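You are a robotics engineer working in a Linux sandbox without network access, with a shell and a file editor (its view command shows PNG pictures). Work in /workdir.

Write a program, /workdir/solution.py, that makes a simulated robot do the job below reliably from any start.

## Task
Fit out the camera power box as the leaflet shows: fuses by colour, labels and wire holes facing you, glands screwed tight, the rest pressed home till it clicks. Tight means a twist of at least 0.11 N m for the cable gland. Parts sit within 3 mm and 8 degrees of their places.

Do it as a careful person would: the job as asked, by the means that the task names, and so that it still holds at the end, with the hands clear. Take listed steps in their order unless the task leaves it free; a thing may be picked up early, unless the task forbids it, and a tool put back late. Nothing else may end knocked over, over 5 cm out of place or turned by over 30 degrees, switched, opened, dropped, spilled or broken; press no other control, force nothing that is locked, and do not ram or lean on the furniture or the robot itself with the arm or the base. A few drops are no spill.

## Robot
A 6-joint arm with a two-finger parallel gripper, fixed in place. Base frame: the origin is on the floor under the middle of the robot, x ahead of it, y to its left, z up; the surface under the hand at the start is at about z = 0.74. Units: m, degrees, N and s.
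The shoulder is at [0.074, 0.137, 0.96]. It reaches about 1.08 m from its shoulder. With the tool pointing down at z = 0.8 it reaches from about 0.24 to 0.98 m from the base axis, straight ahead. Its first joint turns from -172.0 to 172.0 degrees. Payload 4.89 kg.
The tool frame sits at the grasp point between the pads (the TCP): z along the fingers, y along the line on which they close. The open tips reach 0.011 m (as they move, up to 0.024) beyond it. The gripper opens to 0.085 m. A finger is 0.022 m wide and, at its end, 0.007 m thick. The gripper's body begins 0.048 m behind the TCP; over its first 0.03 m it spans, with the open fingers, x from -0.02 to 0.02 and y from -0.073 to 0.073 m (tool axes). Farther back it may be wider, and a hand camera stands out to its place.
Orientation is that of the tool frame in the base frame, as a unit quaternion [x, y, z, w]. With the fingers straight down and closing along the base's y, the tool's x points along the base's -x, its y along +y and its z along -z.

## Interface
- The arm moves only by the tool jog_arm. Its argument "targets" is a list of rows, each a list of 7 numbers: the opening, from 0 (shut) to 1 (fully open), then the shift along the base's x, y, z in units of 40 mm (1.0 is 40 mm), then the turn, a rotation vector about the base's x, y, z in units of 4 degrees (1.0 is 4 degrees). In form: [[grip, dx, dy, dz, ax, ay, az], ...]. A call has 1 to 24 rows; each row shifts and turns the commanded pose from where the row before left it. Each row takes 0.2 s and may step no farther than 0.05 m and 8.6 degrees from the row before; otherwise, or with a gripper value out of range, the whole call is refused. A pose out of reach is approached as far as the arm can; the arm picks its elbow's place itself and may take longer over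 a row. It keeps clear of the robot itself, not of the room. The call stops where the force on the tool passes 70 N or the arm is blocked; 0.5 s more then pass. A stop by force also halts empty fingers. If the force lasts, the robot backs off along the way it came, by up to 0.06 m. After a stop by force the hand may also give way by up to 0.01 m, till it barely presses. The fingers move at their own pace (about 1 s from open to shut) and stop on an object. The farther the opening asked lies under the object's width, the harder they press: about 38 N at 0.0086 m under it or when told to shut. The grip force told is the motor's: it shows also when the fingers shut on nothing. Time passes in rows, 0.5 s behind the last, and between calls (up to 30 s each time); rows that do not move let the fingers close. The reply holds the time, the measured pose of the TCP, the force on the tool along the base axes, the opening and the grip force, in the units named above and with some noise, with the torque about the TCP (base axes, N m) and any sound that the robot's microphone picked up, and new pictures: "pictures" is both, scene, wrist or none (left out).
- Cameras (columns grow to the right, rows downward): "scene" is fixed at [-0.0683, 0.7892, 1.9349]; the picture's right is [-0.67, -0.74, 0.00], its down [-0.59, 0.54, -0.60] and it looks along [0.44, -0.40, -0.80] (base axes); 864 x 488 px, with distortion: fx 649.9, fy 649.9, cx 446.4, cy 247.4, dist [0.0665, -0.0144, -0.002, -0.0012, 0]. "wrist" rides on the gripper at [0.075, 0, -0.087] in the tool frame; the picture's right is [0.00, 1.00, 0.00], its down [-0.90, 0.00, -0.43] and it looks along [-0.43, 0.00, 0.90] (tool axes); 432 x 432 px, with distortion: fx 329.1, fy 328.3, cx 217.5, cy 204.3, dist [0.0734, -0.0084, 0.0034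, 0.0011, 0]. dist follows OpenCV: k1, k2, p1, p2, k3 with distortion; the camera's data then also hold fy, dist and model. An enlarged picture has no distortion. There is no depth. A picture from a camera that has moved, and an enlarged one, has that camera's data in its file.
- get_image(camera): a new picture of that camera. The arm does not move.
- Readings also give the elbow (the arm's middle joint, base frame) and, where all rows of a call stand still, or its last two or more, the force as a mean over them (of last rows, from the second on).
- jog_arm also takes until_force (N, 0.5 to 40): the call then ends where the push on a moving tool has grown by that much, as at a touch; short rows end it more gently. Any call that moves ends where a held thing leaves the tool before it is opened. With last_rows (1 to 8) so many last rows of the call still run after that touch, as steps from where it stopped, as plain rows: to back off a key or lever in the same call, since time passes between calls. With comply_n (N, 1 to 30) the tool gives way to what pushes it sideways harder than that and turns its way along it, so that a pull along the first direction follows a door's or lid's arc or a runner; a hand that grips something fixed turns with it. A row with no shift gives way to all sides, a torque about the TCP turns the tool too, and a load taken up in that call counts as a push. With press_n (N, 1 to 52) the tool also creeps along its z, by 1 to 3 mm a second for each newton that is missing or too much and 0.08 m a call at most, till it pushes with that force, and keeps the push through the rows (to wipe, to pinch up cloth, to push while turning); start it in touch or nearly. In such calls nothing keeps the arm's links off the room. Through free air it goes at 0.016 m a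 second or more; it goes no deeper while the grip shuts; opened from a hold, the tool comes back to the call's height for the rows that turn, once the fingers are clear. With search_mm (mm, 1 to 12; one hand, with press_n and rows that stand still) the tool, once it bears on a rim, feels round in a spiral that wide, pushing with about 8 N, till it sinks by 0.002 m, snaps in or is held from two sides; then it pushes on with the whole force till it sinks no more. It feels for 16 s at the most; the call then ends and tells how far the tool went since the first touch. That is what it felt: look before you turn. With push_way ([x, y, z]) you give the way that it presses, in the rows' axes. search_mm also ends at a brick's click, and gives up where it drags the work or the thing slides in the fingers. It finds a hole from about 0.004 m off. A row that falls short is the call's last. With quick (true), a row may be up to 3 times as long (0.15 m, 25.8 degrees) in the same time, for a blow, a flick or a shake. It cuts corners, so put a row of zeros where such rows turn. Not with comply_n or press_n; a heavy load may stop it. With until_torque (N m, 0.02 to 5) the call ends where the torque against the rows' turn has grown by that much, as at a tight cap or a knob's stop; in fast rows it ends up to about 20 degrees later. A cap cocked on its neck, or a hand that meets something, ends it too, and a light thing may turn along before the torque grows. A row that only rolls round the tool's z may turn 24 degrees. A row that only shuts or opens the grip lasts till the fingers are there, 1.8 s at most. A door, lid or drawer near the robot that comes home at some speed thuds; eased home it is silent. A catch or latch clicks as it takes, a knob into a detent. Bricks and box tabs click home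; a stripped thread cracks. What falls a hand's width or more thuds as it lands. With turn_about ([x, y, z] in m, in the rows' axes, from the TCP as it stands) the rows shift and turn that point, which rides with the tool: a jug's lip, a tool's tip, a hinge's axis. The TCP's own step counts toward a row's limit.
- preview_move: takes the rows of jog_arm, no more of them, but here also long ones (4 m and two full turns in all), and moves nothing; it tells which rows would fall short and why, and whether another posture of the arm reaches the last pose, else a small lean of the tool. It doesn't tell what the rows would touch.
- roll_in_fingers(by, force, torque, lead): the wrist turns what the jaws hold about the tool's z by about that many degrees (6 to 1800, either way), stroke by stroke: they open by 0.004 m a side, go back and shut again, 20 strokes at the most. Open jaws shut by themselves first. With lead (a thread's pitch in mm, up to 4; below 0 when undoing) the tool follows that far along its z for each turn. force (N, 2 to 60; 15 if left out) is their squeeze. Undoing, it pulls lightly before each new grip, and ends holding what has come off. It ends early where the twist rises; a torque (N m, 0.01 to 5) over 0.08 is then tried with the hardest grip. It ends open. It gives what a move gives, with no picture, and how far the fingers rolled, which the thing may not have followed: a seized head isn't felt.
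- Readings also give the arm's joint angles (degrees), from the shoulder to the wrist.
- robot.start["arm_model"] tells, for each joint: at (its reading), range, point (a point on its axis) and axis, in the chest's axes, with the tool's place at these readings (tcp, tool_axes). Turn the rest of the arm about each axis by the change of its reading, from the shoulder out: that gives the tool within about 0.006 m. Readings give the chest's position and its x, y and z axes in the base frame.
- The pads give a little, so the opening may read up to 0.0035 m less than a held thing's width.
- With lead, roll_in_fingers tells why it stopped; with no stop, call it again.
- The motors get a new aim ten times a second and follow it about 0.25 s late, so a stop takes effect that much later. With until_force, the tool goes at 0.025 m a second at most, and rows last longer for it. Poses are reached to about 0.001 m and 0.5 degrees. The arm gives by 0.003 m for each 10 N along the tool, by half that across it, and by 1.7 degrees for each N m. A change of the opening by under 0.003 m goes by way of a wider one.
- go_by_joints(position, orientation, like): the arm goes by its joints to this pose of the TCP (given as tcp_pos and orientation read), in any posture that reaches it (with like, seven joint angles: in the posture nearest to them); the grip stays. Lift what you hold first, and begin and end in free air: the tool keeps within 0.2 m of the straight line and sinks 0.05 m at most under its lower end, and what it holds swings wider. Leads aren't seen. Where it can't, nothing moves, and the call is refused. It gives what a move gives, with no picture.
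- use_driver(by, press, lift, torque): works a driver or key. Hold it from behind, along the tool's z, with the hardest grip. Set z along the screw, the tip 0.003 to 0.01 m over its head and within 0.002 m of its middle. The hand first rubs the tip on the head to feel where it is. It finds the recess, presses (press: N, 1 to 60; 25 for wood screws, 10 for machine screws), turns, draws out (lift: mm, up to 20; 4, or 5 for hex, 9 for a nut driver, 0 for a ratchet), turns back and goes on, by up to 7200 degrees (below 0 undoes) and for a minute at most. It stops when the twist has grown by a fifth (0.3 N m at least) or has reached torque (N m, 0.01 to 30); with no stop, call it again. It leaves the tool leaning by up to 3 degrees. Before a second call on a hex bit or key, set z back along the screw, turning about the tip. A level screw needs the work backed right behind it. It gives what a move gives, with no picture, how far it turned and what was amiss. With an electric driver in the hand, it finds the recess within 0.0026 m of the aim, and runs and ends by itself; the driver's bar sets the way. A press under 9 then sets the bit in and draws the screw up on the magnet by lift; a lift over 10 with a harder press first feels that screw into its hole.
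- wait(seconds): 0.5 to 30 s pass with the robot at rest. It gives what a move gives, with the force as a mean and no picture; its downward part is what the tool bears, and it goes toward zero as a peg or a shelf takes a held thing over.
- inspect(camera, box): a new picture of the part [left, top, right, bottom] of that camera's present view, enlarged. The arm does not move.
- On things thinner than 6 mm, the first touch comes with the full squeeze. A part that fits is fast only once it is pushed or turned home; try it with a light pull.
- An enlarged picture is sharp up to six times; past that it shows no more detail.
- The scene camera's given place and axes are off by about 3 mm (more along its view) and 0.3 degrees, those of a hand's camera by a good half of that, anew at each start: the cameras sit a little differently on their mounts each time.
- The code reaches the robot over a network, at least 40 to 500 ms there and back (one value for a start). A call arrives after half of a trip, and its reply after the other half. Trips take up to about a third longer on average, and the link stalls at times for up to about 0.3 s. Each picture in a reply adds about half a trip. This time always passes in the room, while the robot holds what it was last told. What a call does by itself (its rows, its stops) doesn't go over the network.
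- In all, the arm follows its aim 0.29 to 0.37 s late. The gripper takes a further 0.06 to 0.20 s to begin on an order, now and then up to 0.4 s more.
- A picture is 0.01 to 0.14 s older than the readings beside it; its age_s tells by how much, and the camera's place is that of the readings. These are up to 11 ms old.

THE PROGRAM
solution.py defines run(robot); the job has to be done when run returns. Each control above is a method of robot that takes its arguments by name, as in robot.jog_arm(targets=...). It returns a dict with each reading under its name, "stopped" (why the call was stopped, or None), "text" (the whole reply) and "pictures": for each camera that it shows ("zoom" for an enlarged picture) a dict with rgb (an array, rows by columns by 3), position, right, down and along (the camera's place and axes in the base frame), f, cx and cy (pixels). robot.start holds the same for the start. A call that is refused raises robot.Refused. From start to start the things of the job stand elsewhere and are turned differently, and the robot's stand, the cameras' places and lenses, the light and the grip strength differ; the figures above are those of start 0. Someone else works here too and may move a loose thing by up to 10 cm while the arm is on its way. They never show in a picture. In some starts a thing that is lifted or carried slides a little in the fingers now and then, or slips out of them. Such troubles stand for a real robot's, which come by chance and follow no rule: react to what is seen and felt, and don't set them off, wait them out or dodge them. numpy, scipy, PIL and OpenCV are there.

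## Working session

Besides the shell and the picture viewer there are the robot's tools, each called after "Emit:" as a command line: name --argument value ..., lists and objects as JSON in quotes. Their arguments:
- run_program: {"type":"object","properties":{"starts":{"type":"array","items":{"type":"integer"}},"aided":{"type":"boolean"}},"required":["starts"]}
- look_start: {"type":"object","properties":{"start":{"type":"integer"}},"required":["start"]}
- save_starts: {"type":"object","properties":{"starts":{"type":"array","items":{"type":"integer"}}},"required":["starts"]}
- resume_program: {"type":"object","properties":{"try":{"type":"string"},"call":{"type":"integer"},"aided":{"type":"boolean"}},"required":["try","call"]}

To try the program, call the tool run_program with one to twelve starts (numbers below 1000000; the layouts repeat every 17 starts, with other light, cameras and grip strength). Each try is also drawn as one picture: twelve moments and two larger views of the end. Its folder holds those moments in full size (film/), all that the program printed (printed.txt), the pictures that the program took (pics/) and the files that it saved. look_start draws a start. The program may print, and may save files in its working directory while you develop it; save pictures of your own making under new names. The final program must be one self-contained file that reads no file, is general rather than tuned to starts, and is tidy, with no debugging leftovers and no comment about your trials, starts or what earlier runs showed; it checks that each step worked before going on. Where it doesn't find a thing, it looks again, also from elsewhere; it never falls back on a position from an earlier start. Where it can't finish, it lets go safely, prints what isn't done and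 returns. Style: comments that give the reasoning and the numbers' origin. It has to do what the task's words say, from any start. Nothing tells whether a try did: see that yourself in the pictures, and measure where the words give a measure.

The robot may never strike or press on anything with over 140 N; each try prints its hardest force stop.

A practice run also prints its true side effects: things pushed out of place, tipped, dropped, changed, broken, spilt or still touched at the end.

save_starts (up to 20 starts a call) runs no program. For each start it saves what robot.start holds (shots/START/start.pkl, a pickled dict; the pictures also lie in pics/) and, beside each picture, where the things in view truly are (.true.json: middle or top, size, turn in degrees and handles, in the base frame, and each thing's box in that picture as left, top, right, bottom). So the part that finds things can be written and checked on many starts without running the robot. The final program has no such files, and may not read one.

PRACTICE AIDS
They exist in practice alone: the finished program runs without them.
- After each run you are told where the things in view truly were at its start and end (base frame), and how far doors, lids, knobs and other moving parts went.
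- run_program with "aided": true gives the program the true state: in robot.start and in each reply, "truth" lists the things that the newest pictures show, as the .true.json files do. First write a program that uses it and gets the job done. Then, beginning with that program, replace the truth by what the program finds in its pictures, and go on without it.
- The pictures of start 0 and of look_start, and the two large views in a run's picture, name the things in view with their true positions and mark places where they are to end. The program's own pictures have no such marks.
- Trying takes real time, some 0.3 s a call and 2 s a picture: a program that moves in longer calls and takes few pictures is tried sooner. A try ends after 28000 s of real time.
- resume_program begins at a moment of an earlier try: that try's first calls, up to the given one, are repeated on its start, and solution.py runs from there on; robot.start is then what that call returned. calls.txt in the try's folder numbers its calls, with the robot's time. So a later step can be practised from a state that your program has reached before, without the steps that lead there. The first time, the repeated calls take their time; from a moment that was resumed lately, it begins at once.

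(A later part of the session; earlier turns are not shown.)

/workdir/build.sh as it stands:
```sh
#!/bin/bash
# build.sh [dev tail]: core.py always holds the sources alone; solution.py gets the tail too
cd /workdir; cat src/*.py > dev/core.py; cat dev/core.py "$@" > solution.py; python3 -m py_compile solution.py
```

```bash
cd /workdir; cat src/30_* src/35_* src/37_*
```

```text
# ---------------------------------------------------------------- pictures

def ramp(value, low, high):
    return np.clip((value - low) / (high - low), 0, 1)


def blurred(image, sigma):
    return cv2.GaussianBlur(image, (0, 0), sigma)


def contrast(change, level):
    """The size of a change of light as the eye would judge it; shadows count little."""
    mix = np.float32([[2.4, 2.4, 2.4], [10, -10, 0], [6, 6, -12]])
    return np.linalg.norm(change / (level + 0.004) ** 0.77 @ mix.T, axis=-1)


# Hue, its spread and the least saturation of each paint, once the mat is made white.
HUES = {'purple': (270, 18, 0.14), 'pink': (334, 14, 0.14), 'red': (2, 10, 0.25),
        'orange': (25, 11, 0.3), 'yellow': (52, 13, 0.4), 'green': (128, 16, 0.25)}


def likeness(paint, hue, saturation, value, red_clipped):
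    def hue_near(middle, spread):
        off = (hue - middle + 180) % 360 - 180
        if paint in ('pink', 'orange', 'yellow'):   # a clipped red channel pushes the hue from red
            off = np.where(red_clipped & (off * (180 - middle) > 0), off / 6, off)
        return ramp(abs(off), spread + 2, spread - 2)

    if paint in HUES:
        middle, spread, least = HUES[paint]
        return (hue_near(middle, spread) * ramp(saturation, least - 0.04, least + 0.04)
                * ramp(saturation * value, 0.06, 0.1))
    if paint == 'blue':     # a relay has hue 220 and saturation 0.62, the table 211.5 and 0.4
        return (ramp((hue - 211.5) / 9 + (saturation - 0.4) / 0.22, 0.75, 1.15)
                * hue_near(228, 16) * ramp(saturation, 0.16, 0.24))
    if paint == 'black':    # shadows are as dark, but yellowish on the mat and blue on the table
        shadow = hue_near(50, 50) * ramp(saturation, 0.04, 0.08) * ramp(value, 0.2, 0.28)
        return ramp(value, 0.56, 0.46) * ramp(saturation - 0.02 / (value + 0.01), 0.2, 0.12) * (1 - shadow)
    # The grey cap and the clear cover are bluer than the mat and paler than the table.
    least = 0.04 if paint == 'grey' else 0.026
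    return (hue_near(215, 35) * ramp(saturation, least - 0.008, least + 0.008)
            * ramp(saturation, 0.3, 0.24) * ramp(value, 0.25, 0.35) * ~red_clipped)


class View:
    """A picture with its camera's pose, and the cuboids that may hide things in it."""

    def __init__(self, picture, correction=np.eye(4), hand=cuboids(), white=160):
        u, _, v = np.linalg.svd(np.c_[picture['right'], picture['down'], picture['along']])
        self.given = pose(picture['position'], u @ v)
        self.frame = self.given @ correction
        self.rgb = np.asarray(picture['rgb'], np.float32)
        self.focal = np.array([picture['f'], picture.get('fy', picture['f'])])
        self.centre = np.array([picture['cx'], picture['cy']])
        self.bulge = picture.get('dist', [0])[0]
        self.size = np.array(self.rgb.shape[1::-1])
        self.hand = self.blockers = hand
        self.white, self.cache = np.float32(white), {}

    @property
    def eye(self):
        return self.frame[:3, 3]

    def project(self, points):
        local = (points - self.eye) @ self.frame[:3, :3]
        flat = local[..., :2] / np.maximum(local[..., 2:], 1e-3)
        if self.bulge:
            flat = flat * (1 + self.bulge * dot(flat, flat))[..., None]
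        return flat * self.focal + self.centre

    def rays(self, pixels):
        flat = (np.asarray(pixels, float) - self.centre) / self.focal
        flat = flat / (1 + self.bulge * dot(flat, flat))[..., None]
        return unit(flat @ self.frame[:3, :2].T + self.frame[:3, 2])

    def hit(self, pixels, height):
        rays = self.rays(pixels)
        return self.eye + rays * (height - self.eye[2]) / np.minimum(rays[..., 2:], -1e-3)

    def pixel_size(self, point):
        return max((point - self.eye) @ self.frame[:3, 2], 0.02) / self.focal[0]

    def frames(self, points, border=2):
        pixels = self.project(points)
        return ((pixels > border) & (pixels < self.size - 1 - border)).all(-1)

    def shows(self, points):
        return self.frames(points) & ~behind(points, self.eye, self.blockers)

    def sample(self, image, points):
        """The image's values at a table of points."""
        return cv2.remap(image, self.project(points).astype(np.float32), None,
                         cv2.INTER_LINEAR, borderMode=cv2.BORDER_REPLICATE)

    def paint(self, name):
        """How much each pixel looks like the paint, from 0 to 1."""
        if 'hsv' not in self.cache:
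            smooth = blurred(self.rgb, 1.2)
            hue, saturation, value = cv2.split(cv2.cvtColor(smooth / self.white, cv2.COLOR_RGB2HSV))
            saturation[smooth.min(2) > 240] = 0       # burnt out: its tint is the balance's own
            self.cache['hsv'] = hue, saturation, value, smooth[..., 0] > 247
        if name not in self.cache:
            self.cache[name] = np.float32(likeness(name, *self.cache['hsv']))
        return self.cache[name]

    def light(self, sigma):
        """The picture in linear light, in which a blurred edge stays in its place."""
        if sigma not in self.cache:
            self.cache[sigma] = blurred(((self.rgb + 14) / 269) ** 2.4, sigma)   # sRGB's curve
        return self.cache[sigma]

    def edge_offsets(self, points, sideways, reach):
        """How far sideways of each point the best edge lies, and how sharp a step it is."""
        pixel = self.pixel_size(points.mean(0))
        stride = int(np.ceil(reach / pixel / 16))
        steps = around(max(reach, 3 * pixel) + 2 * stride * pixel, stride * pixel)
        profile = self.sample(self.light(0.5 + 0.6 * stride),
                              points[:, None] + steps[:, None] * sideways[:, None])
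        change = profile[:, 2:] - profile[:, :-2]
        slope = contrast(change, profile.mean(1, keepdims=True))
        before, here, after = slope[:, :-2], slope[:, 1:-1], slope[:, 2:]
        steps = steps[2:-2]
        peaks = contrast(change[:, 1:-1], profile[:, 2:-2]) * ((here >= before) & (here >= after))
        best = (np.sqrt(peaks) * np.exp(-0.7 * (steps / steps[-1]) ** 2)).argmax(1)
        a, b, c, peak = (v[np.arange(len(points)), best] for v in (before, here, after, peaks))
        between = np.clip(0.5 * (c - a) / np.maximum(2 * b - a - c, 1e-6), -0.5, 0.5)
        return steps[best] + between * stride * pixel, peak


def level_grid(frame, xs, ys, z):
    """A table of points (mm) in a level plane of the frame: rows along x, columns along y."""
    return apply(frame, grid(xs, ys, [z]) * MM).reshape(len(xs), len(ys), 3)


# ----------------------------------------------- the box and the calibration

TABLE_GUESS = 0.74     # given with the task; the calibration measures the true height


def greenness(view):
    r, g, b = cv2.split(blurred(view.rgb, 0.8))
    return ramp((g - np.maximum(r, b)) / (g + 10), 0.04, 0.14)


def rough_box(view):
    """The box's pose from its green board, which way round from the bands across it."""
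    green, best = greenness(view), (0.3, None)
    closed = cv2.morphologyEx(np.uint8(green > 0.5), cv2.MORPH_CLOSE, np.ones((9, 9)))
    height = TABLE_GUESS - MAT[4] * MM
    ys = np.arange(-8, 117, 6)
    bare = np.vstack([grid([8, 16, 24, 60], ys, [BOARD_TOP]),
                      grid(np.arange(-80, 61, 10), [-16, 124], [BOARD_TOP])]) * MM
    covered = np.vstack([grid([LABEL_X, FUSE_X - 6, FUSE_X + 6, -92, 74], ys, [BOARD_TOP]),
                         grid(np.arange(-80, 61, 10), [-28], [BOARD_TOP])]) * MM
    shifts = grid(around(30 * MM, 3 * MM), around(30 * MM, 3 * MM), [0])
    for outline in cv2.findContours(closed, cv2.RETR_EXTERNAL, cv2.CHAIN_APPROX_SIMPLE)[0]:
        flat = view.hit(outline[:, 0], height + BOARD_TOP * MM)[:, :2]
        middle, sides, heading = cv2.minAreaRect(np.float32(flat))
        if min(sides) < 0.11 or max(sides) > 0.2:
            continue
        for yaw in heading + (np.arange(4)[:, None] * 90 + around(9, 3)).ravel():
            axes = turn(Z, yaw)
            box = pose([*middle, height] - axes @ cuboids(BOARD)[0, 0] * [1, 1, 0], axes)
            on, off = (view.sample(green, apply(box, p) + shifts[:, None]).mean(1)
                       for p in (bare, covered))
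            score = on - off
            if score.max() > best[0]:
                best = score.max(), shifted(box, shifts[score.argmax()])
    return best[1]


def locate_labels(view, box, swing, reach=20):
    """The box's pose as one close view shows it, by correlating the two rows of labels."""
    green, best = greenness(view), (0.45, None)
    xs, ys, margin = np.arange(-82, 26, 0.5), np.arange(-18, 126, 0.5), 2 * reach
    x, y = np.meshgrid(xs, ys, indexing='ij')
    in_column = abs(y[..., None] - np.array(COLUMNS)).min(2) < 10.5
    marked = in_column & ((abs(x - LABEL_X) < 5.5) | (abs(x + 74) < 3))
    template = np.float32(~marked & ((abs(x - FUSE_X) > 12) | (abs(y - COLUMNS[2]) > 64)))
    wide = [v[0] + 0.5 * np.arange(-margin, len(v) + margin) for v in (xs, ys)]
    for yaw in around(swing, 1.0):
        frame = box @ turned_about(cuboids(BOARD)[0, 0], turn(Z, yaw))
        match = cv2.matchTemplate(view.sample(green, level_grid(frame, *wide, BOARD_TOP)),
                                  template, cv2.TM_CCOEFF_NORMED)
        _, score, _, (column, row) = cv2.minMaxLoc(match)
        if score > best[0]:
            best = score, frame @ pose(np.array([row - margin, column - margin, 0]) * 0.5 * MM)
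    return best[1]


def calibrate(views, boxes):
    """The camera's correction and the box's pose that make all views agree.

    Each edge found of a label spans a plane through the lens, in which the
    model's edge has to lie. Also gives the mean distance that is left.
    """
    marks, planes = board_marks(), []
    for view, box in zip(views, boxes):
        box = refine(marks, box, [view], (1.5, 0.8), resting(box))
        points, sideways, _ = marks.seen_edges(apply(inverse(box), view.eye))
        there, sideways = apply(box, points), sideways @ box[:3, :3].T
        offsets, steps = view.edge_offsets(there, sideways, 0.8 * MM)
        sight = unit(there + offsets[:, None] * sideways - view.eye)
        normals = unit(sideways - sight * dot(sideways, sight)[:, None]) @ view.frame[:3, :3]
        good = view.shows(there) & (steps > 0.8) & (abs(offsets) < 0.9 * MM)
        planes.append((view.given, points[good], normals[good]))

    def unpack(v):
        return (pose(v[:3] * MM, turn(v[3:6], 1)), boxes[0] @ pose(v[6:9] * MM, turn(Z, v[9])))

    def misfit(v):
        correction, box = unpack(v)
        return np.concatenate([dot(apply(inverse(given @ correction) @ box, points), normals) / MM
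                               for given, points, normals in planes])

    found = least_squares(misfit, np.zeros(10), loss='soft_l1', f_scale=0.2, diff_step=None)
    return *unpack(found.x), abs(found.fun).mean() * MM


# ------------------------------------------------- fitting shapes to pictures

def belief(frame, shifts, turns, axes=np.eye(3)):
    """A pose believed to so many mm along, and so many degrees about, the given axes."""
    weights = np.zeros((6, 6))
    weights[:3, :3] = axes / (np.array(shifts) * MM) ** 2 @ axes.T
    weights[3:, 3:] = axes / np.radians(turns) ** 2 @ axes.T
    return frame, weights


def resting(frame):
    """Free to slide and turn on what it stands on, and no more."""
    return belief(frame, (30, 30, 0.02), (0.02, 0.02, 30))


def loose(frame):
    return belief(frame, (10, 10, 5), (15, 15, 30))


def refine(shape, frame, views, reaches, prior):
    """Moves the shape till its edges lie on those of the pictures, sought ever nearer (mm)."""
    believed, trust = prior
    for reach in np.array(reaches) * MM:
        middle, rows, gaps, weights = apply(frame, shape.middle), [], [], []
        for view in views:
            points, sideways, clear = shape.seen_edges(apply(inverse(frame), view.eye))
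            points, sideways = apply(frame, points), sideways @ frame[:3, :3].T
            seen = view.shows(points)
            if seen.sum() > 5:
                points, sideways = points[seen], sideways[seen]
                offsets, steps = view.edge_offsets(points, sideways, reach)
                rows.append(np.c_[sideways, cross(points - middle, sideways)])
                gaps.append(offsets)
                # Neighbours err alike, so a view counts as 20 samples good to 0.1 mm.
                weights.append(ramp(steps, 0.08, 0.6) * np.where(clear[seen], 1, 0.3)
                               * 20 / len(seen) / (0.1 * MM) ** 2)
        if not rows:
            break
        rows, gaps, weights = np.vstack(rows), np.concatenate(gaps), np.concatenate(weights)
        back = np.r_[apply(believed, shape.middle) - middle,
                     np.radians(turn_between(frame, believed))]
        change = np.zeros(6)
        for scale in reach * np.array([1, 0.5, 0.3, 0.25]):
            robust = rows.T * weights / (1 + ((gaps - rows @ change) / scale) ** 2) ** 2
            change = np.linalg.solve(robust @ rows + trust, robust @ gaps + trust @ back)
        frame = shifted(turned_about(middle, turn(np.degrees(change[3:]), 1)) @ frame, change[:3])
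    return frame


def outline_scores(kind, orientations, view, point, axes):
    """How well the paint round the point matches the silhouette, by orientation and by shift."""
    shape = kind.shape
    cell = 1.2 * shape.step
    half = int(shape.radius / cell) + 4
    size, steps = 2 * half + 1, around((2 * half - 3) * cell, cell)
    table = (point + grid(steps, steps) @ axes[:2]).reshape(len(steps), len(steps), 3)
    paint = view.sample(blurred(view.paint(kind.paint), 0.4 * cell / view.pixel_size(point)), table)
    windows = np.lib.stride_tricks.sliding_window_view(paint, (size, size))
    local = np.float32(axes @ orientations.reshape(-1, 3, 3))

    def silhouettes(name):
        faces = shape.faces[shape.paints == name].T
        cells = np.int32(local[:, :2] @ np.float32((faces[:3] - shape.middle[:, None]) / cell) + half + 0.5)
        index = (np.arange(len(local))[:, None] * size + cells[:, 0]) * size + cells[:, 1]
        strip = np.zeros((len(local) * size, size), np.float32)
        strip.flat[index[local[:, 2] @ np.float32(faces[3:]) > 0]] = 1
        return cv2.morphologyEx(strip, cv2.MORPH_CLOSE, np.ones((3, 3)))

    inside = silhouettes(kind.paint)
    # Paint is wanted just inside the outline and not just outside it.
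    weights = (inside - 0.9 * blurred(inside, 2.0)) * np.maximum(inside, 1 - silhouettes('any'))
    weights, inside = weights.reshape(len(local), -1), inside.reshape(len(local), -1)
    scores = weights / (dot(weights, inside)[:, None] + 1e-6) @ windows.reshape(-1, size * size).T
    return scores.reshape(*orientations.shape[:2], *windows.shape[:2]), steps[half:-half]


def rough_fits(kind, views, point):
    """Likely poses from two views. A shift across both lines of sight is the same in both."""
    sights = [unit(view.eye - point) for view in views]
    across = unit(cross(*sights))
    axes = [np.array([across, cross(sight, across), sight]) for sight in sights]
    (first, shifts), (second, _) = (outline_scores(kind, kind.orientations, view, point, frame)
                                    for view, frame in zip(views, axes))
    both, fits = (first.max(3) + second.max(3)) / 2, []
    merit = both.max((1, 2))
    for up in np.argsort(-merit - 0.15 * kind.square)[:7]:
        if merit[up] < max(0.2, 0.6 * merit.max()):
            continue
        yaw, row = np.unravel_index(both[up].argmax(), both[up].shape)
        normals, sums = np.zeros((3, 3)), np.zeros(3)
        for view, scores, frame in zip(views, (first, second), axes):
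            ray = unit(point + shifts[[row, scores[up, yaw, row].argmax()]] @ frame[:2] - view.eye)
            normals += np.eye(3) - np.outer(ray, ray)
            sums += view.eye - ray * (ray @ view.eye)
        rotation = kind.orientations[up, yaw]
        fits.append(pose(np.linalg.solve(normals, sums) - rotation @ kind.shape.middle, rotation))
    return fits


def agreement(kind, frame, views):
    """The shares of the model's edges and of its paint that the pictures confirm."""
    totals = np.zeros((2, 2))
    for view in views:
        eye = apply(inverse(frame), view.eye)
        points, sideways, clear = kind.shape.seen_edges(eye)
        points, sideways = apply(frame, points), sideways @ frame[:3, :3].T
        slack = 0.25 * MM + 1.5 * view.pixel_size(points.mean(0))
        offsets, steps = view.edge_offsets(points, sideways, 2 * slack)
        weights = view.shows(points) * np.where(clear, 1, 0.5)
        totals[0] += weights @ (ramp(steps, 0.05, 0.35) * np.exp(-(offsets / slack) ** 2)), weights.sum()
        points, paints, facing = kind.shape.seen_faces(eye)
        points = apply(frame, points)
        weights = facing * view.shows(points)
        for paint in set(paints) - {'any'}:
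            mine = paints == paint
            found = view.sample(view.paint(kind.paint if paint == 'other' else paint), points[None, mine])[0]
            # Labels, holes and plugs are small but tell which way round the part is.
            share = weights[mine] * (1 if paint == kind.paint else 2)
            totals[1] += share @ (1 - found if paint == 'other' else found), share.sum()
    return totals[:, 0] / (totals[:, 1] + 2)


def merit_of(kind, frame, views):
    """The grey cap is so like the mat that a true fit of it confirms a tenth less."""
    return agreement(kind, frame, views).mean() * (1.1 if kind is GREY_CAP else 1)


def within(limits, frame, points, inset=1):
    """Whether the points lie over an area (mm) of the frame."""
    x, y, _ = apply(inverse(frame), points).T / MM
    return ((x > limits[0] + inset) & (x < limits[1] - inset)
            & (y > limits[2] + inset) & (y < limits[3] - inset))


def identify(kind, views, point, bench, guesses=()):
    """Poses of a part of this kind near the point, each with its merit, the best first."""
    shape = kind.shape

    def fitted(frame, reaches):
        frame = refine(shape, frame, views, np.array(reaches) * (shape.step / MM) ** 0.5, loose(frame))
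        corners = apply(frame, shape.corners)
        sunk = (bench.ground(corners) - corners[:, 2]).max()
        unlikely = 0.3 * ramp(sunk, 1.5 * MM, 5 * MM) + 0.06 * (frame[2, 2] < -0.7)
        return merit_of(kind, frame, views) - unlikely, frame

    def ranked(fits):
        return sorted(fits, key=lambda fit: -fit[0])

    fits = ranked([fitted(frame, (3, 2.5, 2, 1.5, 1))
                   for frame in [*guesses, *rough_fits(kind, views[-2:], point)]])
    if fits:
        fits += [fitted(fits[0][1] @ other, (1.5, 1, 0.7)) for other in kind.lookalikes]
    return ranked(fits)


def cloths(views, bench):
    """Cuboids over the wide green and yellow patches outside the box."""
    table = level_grid(bench.mat, np.arange(TABLE[0], 400, 5), np.arange(*TABLE[2:4], 5), 5)
    covered = np.zeros(table.shape[:2], bool)
    for view in views:
        paint = view.sample(view.paint('green') + view.paint('yellow'), table) * view.frames(table)
        _, labels, stats, _ = cv2.connectedComponentsWithStats(np.uint8(paint > 0.5))
        covered |= (labels > 0) & (stats[labels, cv2.CC_STAT_AREA] > 200)    # over 50 square cm
    cells = table[::3, ::3][covered[::3, ::3]]
    cells = cells[~within(BOX, bench.box, cells, -20)]
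    return placed(pose(cells), cuboids(span(0, 0, 15, 15, -13, 20))).reshape(-1, 5, 3)


def sightings(kind, views, bench):
    """Blots of the kind's paint and outline, as (strength, place, eye), the strongest first."""
    cell, found = 2.5, []
    xs, ys = np.arange(TABLE[0], 300, cell), np.arange(TABLE[2] + 15, TABLE[3] - 15, cell)
    table = level_grid(bench.mat, xs, ys, kind.shape.middle[2] / MM - 4)
    width = np.sort(kind.body[4])[:2].mean() / MM / cell       # half the blot's width, in cells
    for view in views:
        pixels = np.float32(view.project(table))
        paint = cv2.remap(view.paint(kind.paint), pixels, None, cv2.INTER_LINEAR)
        blot = blurred(paint, 0.8 * width) - blurred(paint, 2.2 * width)
        peaks = (blot > 0.15) & (blot == cv2.dilate(blot, np.ones((int(2 * width) | 1,) * 2)))
        # More of the paint all round means a cloth or the board rather than a part.
        crowding = cv2.blur(paint, (int(12 * width),) * 2)[peaks]
        for place, crowd in zip(table[peaks], crowding):
            sight = unit(view.eye - place)
            axes = np.array([unit(cross(X, sight)), unit(cross(sight, cross(X, sight))), sight])
            scores, shifts = outline_scores(kind, kind.orientations[kind.square], view, place, axes)
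            best = np.unravel_index(scores.argmax(), scores.shape)
            place = view.hit(view.project(place + shifts[list(best[2:])] @ axes[:2]), place[2])
            if view.shows(place[None])[0] and within(TABLE, bench.mat, place):
                found.append((scores.max() - 0.5 * crowd - 0.15 * within(BOX, bench.box, place),
                              place, view.eye))
    return sorted(found, key=lambda sighting: -sighting[0])
```

```bash
cd /workdir; ./build.sh dev/devlog.py; python3 -m pyflakes dev/core.py 2>&1 | head; cat dev/rec.py
```

```text
python3.13: No module named pyflakes
"dev: records all calls, replies and pictures of a try"
import pickle, cv2, time, numpy as np
class Rec:
    def __init__(s,robot):
        s._r=robot; s.start=robot.start; s.Refused=robot.Refused; s.n=0; s.f=open('log.txt','w',buffering=1); s.p=open('rec.pkl','wb'); s.truth={}; s.last=None
        pickle.dump(('start',{},robot.start),s.p)
    def log(s,*a): print(*a,file=s.f)
    def __getattr__(s,name):
        def call(**k):
            r=getattr(s._r,name)(**k); s.n+=1; s.last=r
            pickle.dump((name,k,r),s.p); s.p.flush()
            if 'tcp_pos' in r and name not in('inspect','get_image'):
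                extra=[l for l in r['text'].split('\n') if l and not l.startswith(('time_s','tcp_pos','orientation','force:','torque:','width','grip_force','joint angles','elbow','chest','joints allow','truth','mean force'))]
                o={a:(np.round(b,2).tolist()) for a,b in k.items() if a!='targets'}
                if 'targets' in k: o['rows']=len(k['targets']); o['d']=(np.sum(k['targets'],0)[1:4]*40).round(1).tolist()
                s.log(f"  #{s.n} {name} t={r['time_s']} {o} p={np.round(np.array(r['tcp_pos'])*1e3,1).tolist()} F={r.get('mean force',r['force'])} w={r['width']*1e3:.1f} g={r['grip_force']} {r['stopped'] or ''} {extra or ''}")
            return r
        return call
def load(path):
    f=open(path,'rb'); out=[]
    try:
        while 1: out.append(pickle.load(f))
    except EOFError: return out
```

Emit:
run_program --starts '[0,1,2,3]'

```text
start 0: the program ran to its end; ended at 1453 s after 777 calls; force stops 0; side effects: none; picture: runs/008_start0/film.png
truly, at the start (base frame, m): standby battery middle [0.463, -0.197, 0.778], turned 5.0 degrees; purple blade fuse middle [0.445, 0.32, 0.751], turned 6.0 degrees; green terminal block middle [0.776, 0.525, 0.748], turned -2.0 degrees; orange blade fuse middle [0.605, 0.478, 0.751], turned -126.0 degrees; green terminal block middle [0.414, 0.38, 0.751], turned 165.0 degrees; red blade fuse middle [0.459, 0.388, 0.751], turned -30.0 degrees; green terminal block middle [0.478, 0.499, 0.759], turned -100.0 degrees; purple blade fuse middle [0.588, 0.437, 0.751], turned -76.0 degrees; green terminal block middle [0.473, 0.348, 0.759], turned -12.0 degrees; pink blade fuse middle [0.475, 0.455, 0.751], turned -151.0 degrees; green terminal block middle [0.409, 0.503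, 0.751], turned -86.0 degrees; plug-in relay middle [0.606, 0.385, 0.764], turned -6.0 degrees; plug-in relay middle [0.504, 0.643, 0.756], turned -31.0 degrees; surge guard middle [0.655, 0.619, 0.761], turned -74.0 degrees; fuse cover middle [0.7, 0.44, 0.762], turned -90.0 degrees; red terminal cap middle [0.584, -0.027, 0.755], turned 35.0 degrees
truly, at the end (base frame, m): standby battery middle [0.463, -0.197, 0.778], turned 5.0 degrees; purple blade fuse middle [0.592, 0.301, 0.761], turned -90.0 degrees; green terminal block middle [0.776, 0.525, 0.748], turned -2.0 degrees; orange blade fuse middle [0.592, 0.26, 0.772], turned 90.0 degrees; green terminal block middle [0.414, 0.38, 0.751], turned 165.0 degrees; red blade fuse middle [0.595, 0.247, 0.764], turned 110.0 degrees; green terminal block middle [0.478, 0.499, 0.759], turned -100.0 degrees; purple blade fuse middle [0.593, 0.287, 0.772], turned -90.0 degrees; green terminal block middle [0.473, 0.348, 0.759], turned -12.0 degrees; pink blade fuse middle [0.475, 0.455, 0.751], turned -150.0 degrees; green terminal block middle [0.409, 0.503, 0.751], turned -86.0 degrees; plug-in relay middle [0.606, 0.385, 0.764], turned -6.0 degrees; plug-in relay middle [0.504, 0.643, 0.756], turned -31.0 degrees; surge guard middle [0.655, 0.619, 0.761], turned -74.0 degrees; fuse cover middle [0.7, 0.44, 0.762], turned -90.0 degrees; red terminal cap middle [0.584, -0.027, 0.755], turned 35.0 degrees
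Not fitted: red fuse, purple fuse, pink fuse, fuse cover, terminal block, terminal block, terminal block, terminal block, terminal block, relay, relay, surge guard, battery, red cap, grey cap

start 1: the program ran to its end; ended at 2259 s after 1201 calls; force stops 0; side effects: none; picture: runs/008_start1/film.png
truly, at the start (base frame, m): standby battery middle [0.501, -0.058, 0.778], turned -108.0 degrees; purple blade fuse middle [0.502, 0.472, 0.751], turned -32.0 degrees; green terminal block middle [0.602, 0.405, 0.759], turned -30.0 degrees; orange blade fuse middle [0.58, 0.497, 0.751], turned -47.0 degrees; green terminal block middle [0.592, 0.436, 0.759], turned 95.0 degrees; red blade fuse middle [0.532, 0.372, 0.751], turned -127.0 degrees; green terminal block middle [0.51, 0.199, 0.759], turned 79.0 degrees; purple blade fuse middle [0.47, 0.55, 0.743], turned -86.0 degrees; green terminal block middle [0.462, 0.228, 0.751], turned 145.0 degrees; pink blade fuse middle [0.554, 0.423, 0.758], turned 21.0 degrees; green terminal block middle [0.864, 0.173, 0.751], turned -113.0 degrees; plug-in relay middle [0.454, 0.391, 0.754], turned 55.0 degrees; plug-in relay middle [0.657, 0.389, 0.764], turned -172.0 degrees; surge guard middle [0.598, 0.592, 0.761], turned 21.0 degrees; fuse cover middle [0.75, 0.44, 0.762], turned -90.0 degrees; red terminal cap middle [0.717, -0.167, 0.755], turned 179.0 degrees
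truly, at the end (base frame, m): standby battery middle [0.684, 0.097, 0.784], turned -90.0 degrees; purple blade fuse middle [0.643, 0.286, 0.773], turned 90.0 degrees; green terminal block middle [0.597, 0.232, 0.77], turned -90.0 degrees; orange blade fuse middle [0.643, 0.259, 0.772], turned 90.0 degrees; green terminal block middle [0.597, 0.286, 0.77], turned -90.0 degrees; red blade fuse middle [0.643, 0.232, 0.772], turned 90.0 degrees; green terminal block middle [0.597, 0.205, 0.77], turned -90.0 degrees; purple blade fuse middle [0.643, 0.205, 0.772], turned 90.0 degrees; green terminal block middle [0.597, 0.259, 0.77], turned -90.0 degrees; pink blade fuse middle [0.643, 0.178, 0.772], turned 90.0 degrees; green terminal block middle [0.597, 0.178, 0.77], turned -90.0 degrees; plug-in relay middle [0.697, 0.237, 0.775], turned -90.0 degrees; plug-in relay middle [0.697, 0.283, 0.775], turned -90.0 degrees; surge guard middle [0.697, 0.185, 0.78], turned -90.0 degrees; fuse cover middle [0.643, 0.232, 0.771], turned -90.0 degrees; red terminal cap middle [0.717, 0.097, 0.814], turned -120.0 degrees
The box is fitted out.

start 2: the program ran to its end; ended at 2241 s after 1155 calls; force stops 0; side effects: none; picture: runs/008_start2/film.png
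truly, at the start (base frame, m): standby battery middle [0.562, -0.18, 0.778], turned 63.0 degrees; purple blade fuse middle [0.601, 0.37, 0.751], turned -165.0 degrees; green terminal block middle [0.644, 0.539, 0.747], turned 12.0 degrees; orange blade fuse middle [0.539, 0.495, 0.751], turned 58.0 degrees; green terminal block middle [0.508, 0.299, 0.759], turned 172.0 degrees; red blade fuse middle [0.577, 0.288, 0.751], turned 31.0 degrees; green terminal block middle [0.564, 0.544, 0.751], turned 120.0 degrees; purple blade fuse middle [0.526, 0.437, 0.751], turned 112.0 degrees; green terminal block middle [0.462, 0.37, 0.751], turned -143.0 degrees; pink blade fuse middle [0.515, 0.466, 0.751], turned -66.0 degrees; green terminal block middle [0.615, 0.416, 0.759], turned 2.0 degrees; plug-in relay middle [0.512, 0.362, 0.764], turned -128.0 degrees; plug-in relay middle [0.519, 0.116, 0.764], turned -93.0 degrees; surge guard middle [0.639, 0.573, 0.761], turned -81.0 degrees; fuse cover middle [0.774, 0.474, 0.762], turned -168.0 degrees; cable gland middle [0.646, -0.147, 0.764], turned 95.0 degrees
truly, at the end (base frame, m): standby battery middle [0.685, 0.047, 0.784], turned -90.0 degrees; purple blade fuse middle [0.643, 0.155, 0.772], turned 90.0 degrees; green terminal block middle [0.596, 0.128, 0.77], turned -90.0 degrees; orange blade fuse middle [0.643, 0.209, 0.772], turned 90.0 degrees; green terminal block middle [0.596, 0.209, 0.77], turned -90.0 degrees; red blade fuse middle [0.642, 0.182, 0.772], turned 90.0 degrees; green terminal block middle [0.596, 0.182, 0.77], turned -90.0 degrees; purple blade fuse middle [0.643, 0.236, 0.772], turned 90.0 degrees; green terminal block middle [0.596, 0.236, 0.77], turned -90.0 degrees; pink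 blade fuse middle [0.643, 0.128, 0.772], turned 90.0 degrees; green terminal block middle [0.596, 0.155, 0.77], turned -90.0 degrees; plug-in relay middle [0.696, 0.233, 0.775], turned -90.0 degrees; plug-in relay middle [0.696, 0.187, 0.775], turned -90.0 degrees; surge guard middle [0.696, 0.135, 0.78], turned -90.0 degrees; fuse cover middle [0.642, 0.182, 0.771], turned -90.0 degrees; red terminal cap middle [0.718, 0.047, 0.814], turned -32.0 degrees
The box is fitted out.

start 3: the program ran to its end; ended at 2788 s after 1422 calls; force stops 0; side effects: none; picture: runs/008_start3/film.png
truly, at the start (base frame, m): standby battery middle [0.591, -0.02, 0.778], turned -156.0 degrees; purple blade fuse middle [0.569, 0.442, 0.759], turned 134.0 degrees; green terminal block middle [0.625, 0.347, 0.759], turned -90.0 degrees; orange blade fuse middle [0.582, 0.555, 0.751], turned -99.0 degrees; green terminal block middle [0.458, 0.303, 0.751], turned -168.0 degrees; red blade fuse middle [0.469, 0.426, 0.743], turned 105.0 degrees; green terminal block middle [0.584, 0.367, 0.759], turned -54.0 degrees; purple blade fuse middle [0.468, 0.597, 0.743], turned 14.0 degrees; green terminal block middle [0.594, 0.508, 0.759], turned -128.0 degrees; pink blade fuse middle [0.52, 0.448, 0.751], turned -121.0 degrees; green terminal block middle [0.526, 0.351, 0.759], turned -1.0 degrees; plug-in relay middle [0.464, 0.507, 0.756], turned 159.0 degrees; plug-in relay middle [0.647, 0.644, 0.75], turned -106.0 degrees; surge guard middle [0.626, 0.591, 0.75], turned -161.0 degrees; fuse cover middle [0.75, 0.44, 0.762], turned -90.0 degrees; red terminal cap middle [0.543, -0.118, 0.755], turned -15.0 degrees
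truly, at the end (base frame, m): standby battery middle [0.686, 0.097, 0.784], turned -90.0 degrees; purple blade fuse middle [0.644, 0.205, 0.772], turned -90.0 degrees; green terminal block middle [0.598, 0.205, 0.77], turned -90.0 degrees; orange blade fuse middle [0.644, 0.259, 0.772], turned 90.0 degrees; green terminal block middle [0.597, 0.286, 0.77], turned -89.0 degrees; red blade fuse middle [0.644, 0.232, 0.772], turned 90.0 degrees; green terminal block middle [0.598, 0.178, 0.77], turned -90.0 degrees; purple blade fuse middle [0.644, 0.286, 0.772], turned 90.0 degrees; green terminal block middle [0.598, 0.259, 0.77], turned -90.0 degrees; pink blade fuse middle [0.645, 0.178, 0.772], turned 90.0 degrees; green terminal block middle [0.598, 0.232, 0.77], turned -90.0 degrees; plug-in relay middle [0.697, 0.283, 0.774], turned -90.0 degrees; plug-in relay middle [0.698, 0.237, 0.774], turned -90.0 degrees; surge guard middle [0.698, 0.185, 0.78], turned -90.0 degrees; fuse cover middle [0.644, 0.232, 0.771], turned -90.0 degrees; red terminal cap middle [0.719, 0.097, 0.814], turned 54.0 degrees
Not fitted: grey cap
```

```bash
cd /workdir; for s in 0 3; do echo == $s; grep -E "MOVE|SETBACK|PROUD|box|END|Trace|SEATED|PRESSED" runs/008_start$s/log.txt | cut -c1-150 | sed 's/  */ /g' | awk -v s=$s 's==0 || /SETBACK|grey cap|END/' ; done
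```

```text
== 0
MOVE gland True 3.9 0.0 0.0 [ 0. 0. 37.31] #120
PRESSED 0 [0.39 0.95 4.94] 
box 0.3 [-0.18 -0. -0. ] -0.04
SEATED gland -105.8 [0.64 0.52 0.18] [-0.81 -1.23 2.68] 0.71 0.91 -0.0
PROUD gland 0.2 True 
MOVE gland True 4.0 0.0 0.0 [ 0. 0. 37.31] #158
PRESSED 0 [-0.3 0.31 5.04] 
box 0.3 [-0.99 -0.07 0. ] -0.33
SEATED gland -55.8 [ 0.81 -0.12 -0.26] [-1.39 -0.53 2.08] 0.74 0.94 0.0
PROUD gland -0.3 True 
MOVE purple fuse False 27.1 0.0 0.0 [ -0. -22.46 12.65] #193
MOVE purple fuse True 20.3 60.0 30.0 [ -0. -19.89 29.11] #217
PRESSED 0 [ 1. -2.1 1.96] 
box 0.3 [-0.19 -0.03 -0. ] -0.03
SEATED purple fuse 108 [-0.52 0.71 3.37] [ 2.12 -0.32 -0.51] 0.48 0.19 0.0
PROUD purple fuse None False 
SETBACK the purple fuse does not stand in its place #248
box 0.3 [-0.04 -0.03 0. ] -0.02
MOVE purple fuse False 29.2 15.0 15.0 [ 0. 24.2 10.83] #262
MOVE purple fuse True 20.3 60.0 30.0 [ -0. -19.89 29.11] #287
PRESSED 0 [ 1.62 -0.56 0.51] snap
box 0.3 [-0.01 0.19 -0. ] -0.02
SEATED purple fuse 108 [ 0.37 0.24 -0.58] [-0.77 -0.05 0.02] 0.87 0.98 0.0
PROUD purple fuse -0.6 True snap
MOVE orange fuse False 32.3 0.0 0.0 [ 0. 22.47 9.4 ] #318
SETBACK the fingers did not close squarely on the orange fuse #332
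box 0.3 [ 0.12 -0.18 0. ] -0.01
MOVE orange fuse True 27.7 48.0 42.0 [ 0. 22.9 26.87] #340
SETBACK the orange fuse met something on its way down #362
box 0.3 [-0.03 -0.13 -0. ] -0.01
MOVE orange fuse False 27.3 0.0 0.0 [ 0. -22.46 17.15] #374
MOVE orange fuse True 20.3 60.0 30.0 [ -0. -19.89 29.11] #399
PRESSED 0 [ 0.96 -0.9 1.23] snap
box 0.3 [0.02 0.02 0. ] -0.01
SEATED orange fuse 81 [-0.5 0.76 -0.5 ] [1.23 0.32 1.53] 0.86 0.97 0.0
PROUD orange fuse -0.5 True snap
MOVE red fuse False 27.2 0.0 0.0 [ -0. -22.46 12.65] #431
MOVE red fuse True 20.3 60.0 30.0 [ -0. -19.89 29.11] #458
PRESSED 0 [1.18 0.3 1.98] 
box 0.3 [ 0.18 0.11 -0. ] -0.02
SEATED red fuse 54 [-0.84 0.35 4.73] [1.08 2.84 4.42] 0.62 0.68 0.0
PROUD red fuse 4.7 False 
box 0.3 [ 0.03 -0.16 -0. ] -0.03
SEATED red fuse 54 [-0.73 -0.78 5.48] [0.48 0.43 0.53] 0.72 0.0 0.0
PROUD red fuse 5.5 False 
box 0.3 [0.21 0.03 0. ] -0.02
SEATED red fuse 54 [ 0.13 -1.03 2.36] [-0.22 0.06 0.05] 0.74 0.0 -0.0
PROUD red fuse 2.4 False 
SETBACK the red fuse will not go home #523
box 0.3 [ 0. 0.1 -0. ] -0.03
END cpu 115
== 3
SETBACK the gland is not where it was #138
SETBACK the gland is not where it was #195
SETBACK the gland met something on its way down #254
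SETBACK the purple fuse is not where it was #307
SETBACK the pink fuse has shifted too far in the fingers #539
SETBACK the terminal block does not go into its place #686
SETBACK the terminal block met something on its way down #720
SETBACK the terminal block met something on its way down #838
SETBACK the relay met something on its way down #933
MOVE grey cap True 4.5 0.0 0.0 [ 0. 0. 27.65] #1165
SEATED grey cap 0 [-0.02 0.21 -0.83] [-0.06 0.11 0.02] 0.38 0.74 -0.0
PROUD grey cap -0.8 False 
SEATED grey cap 0 [0.04 0.45 0.31] [0.06 0.02 0.09] 0.3 0.6 -0.0
PROUD grey cap None False 
SETBACK the grey cap does not stand in its place #1215
END cpu 107
```

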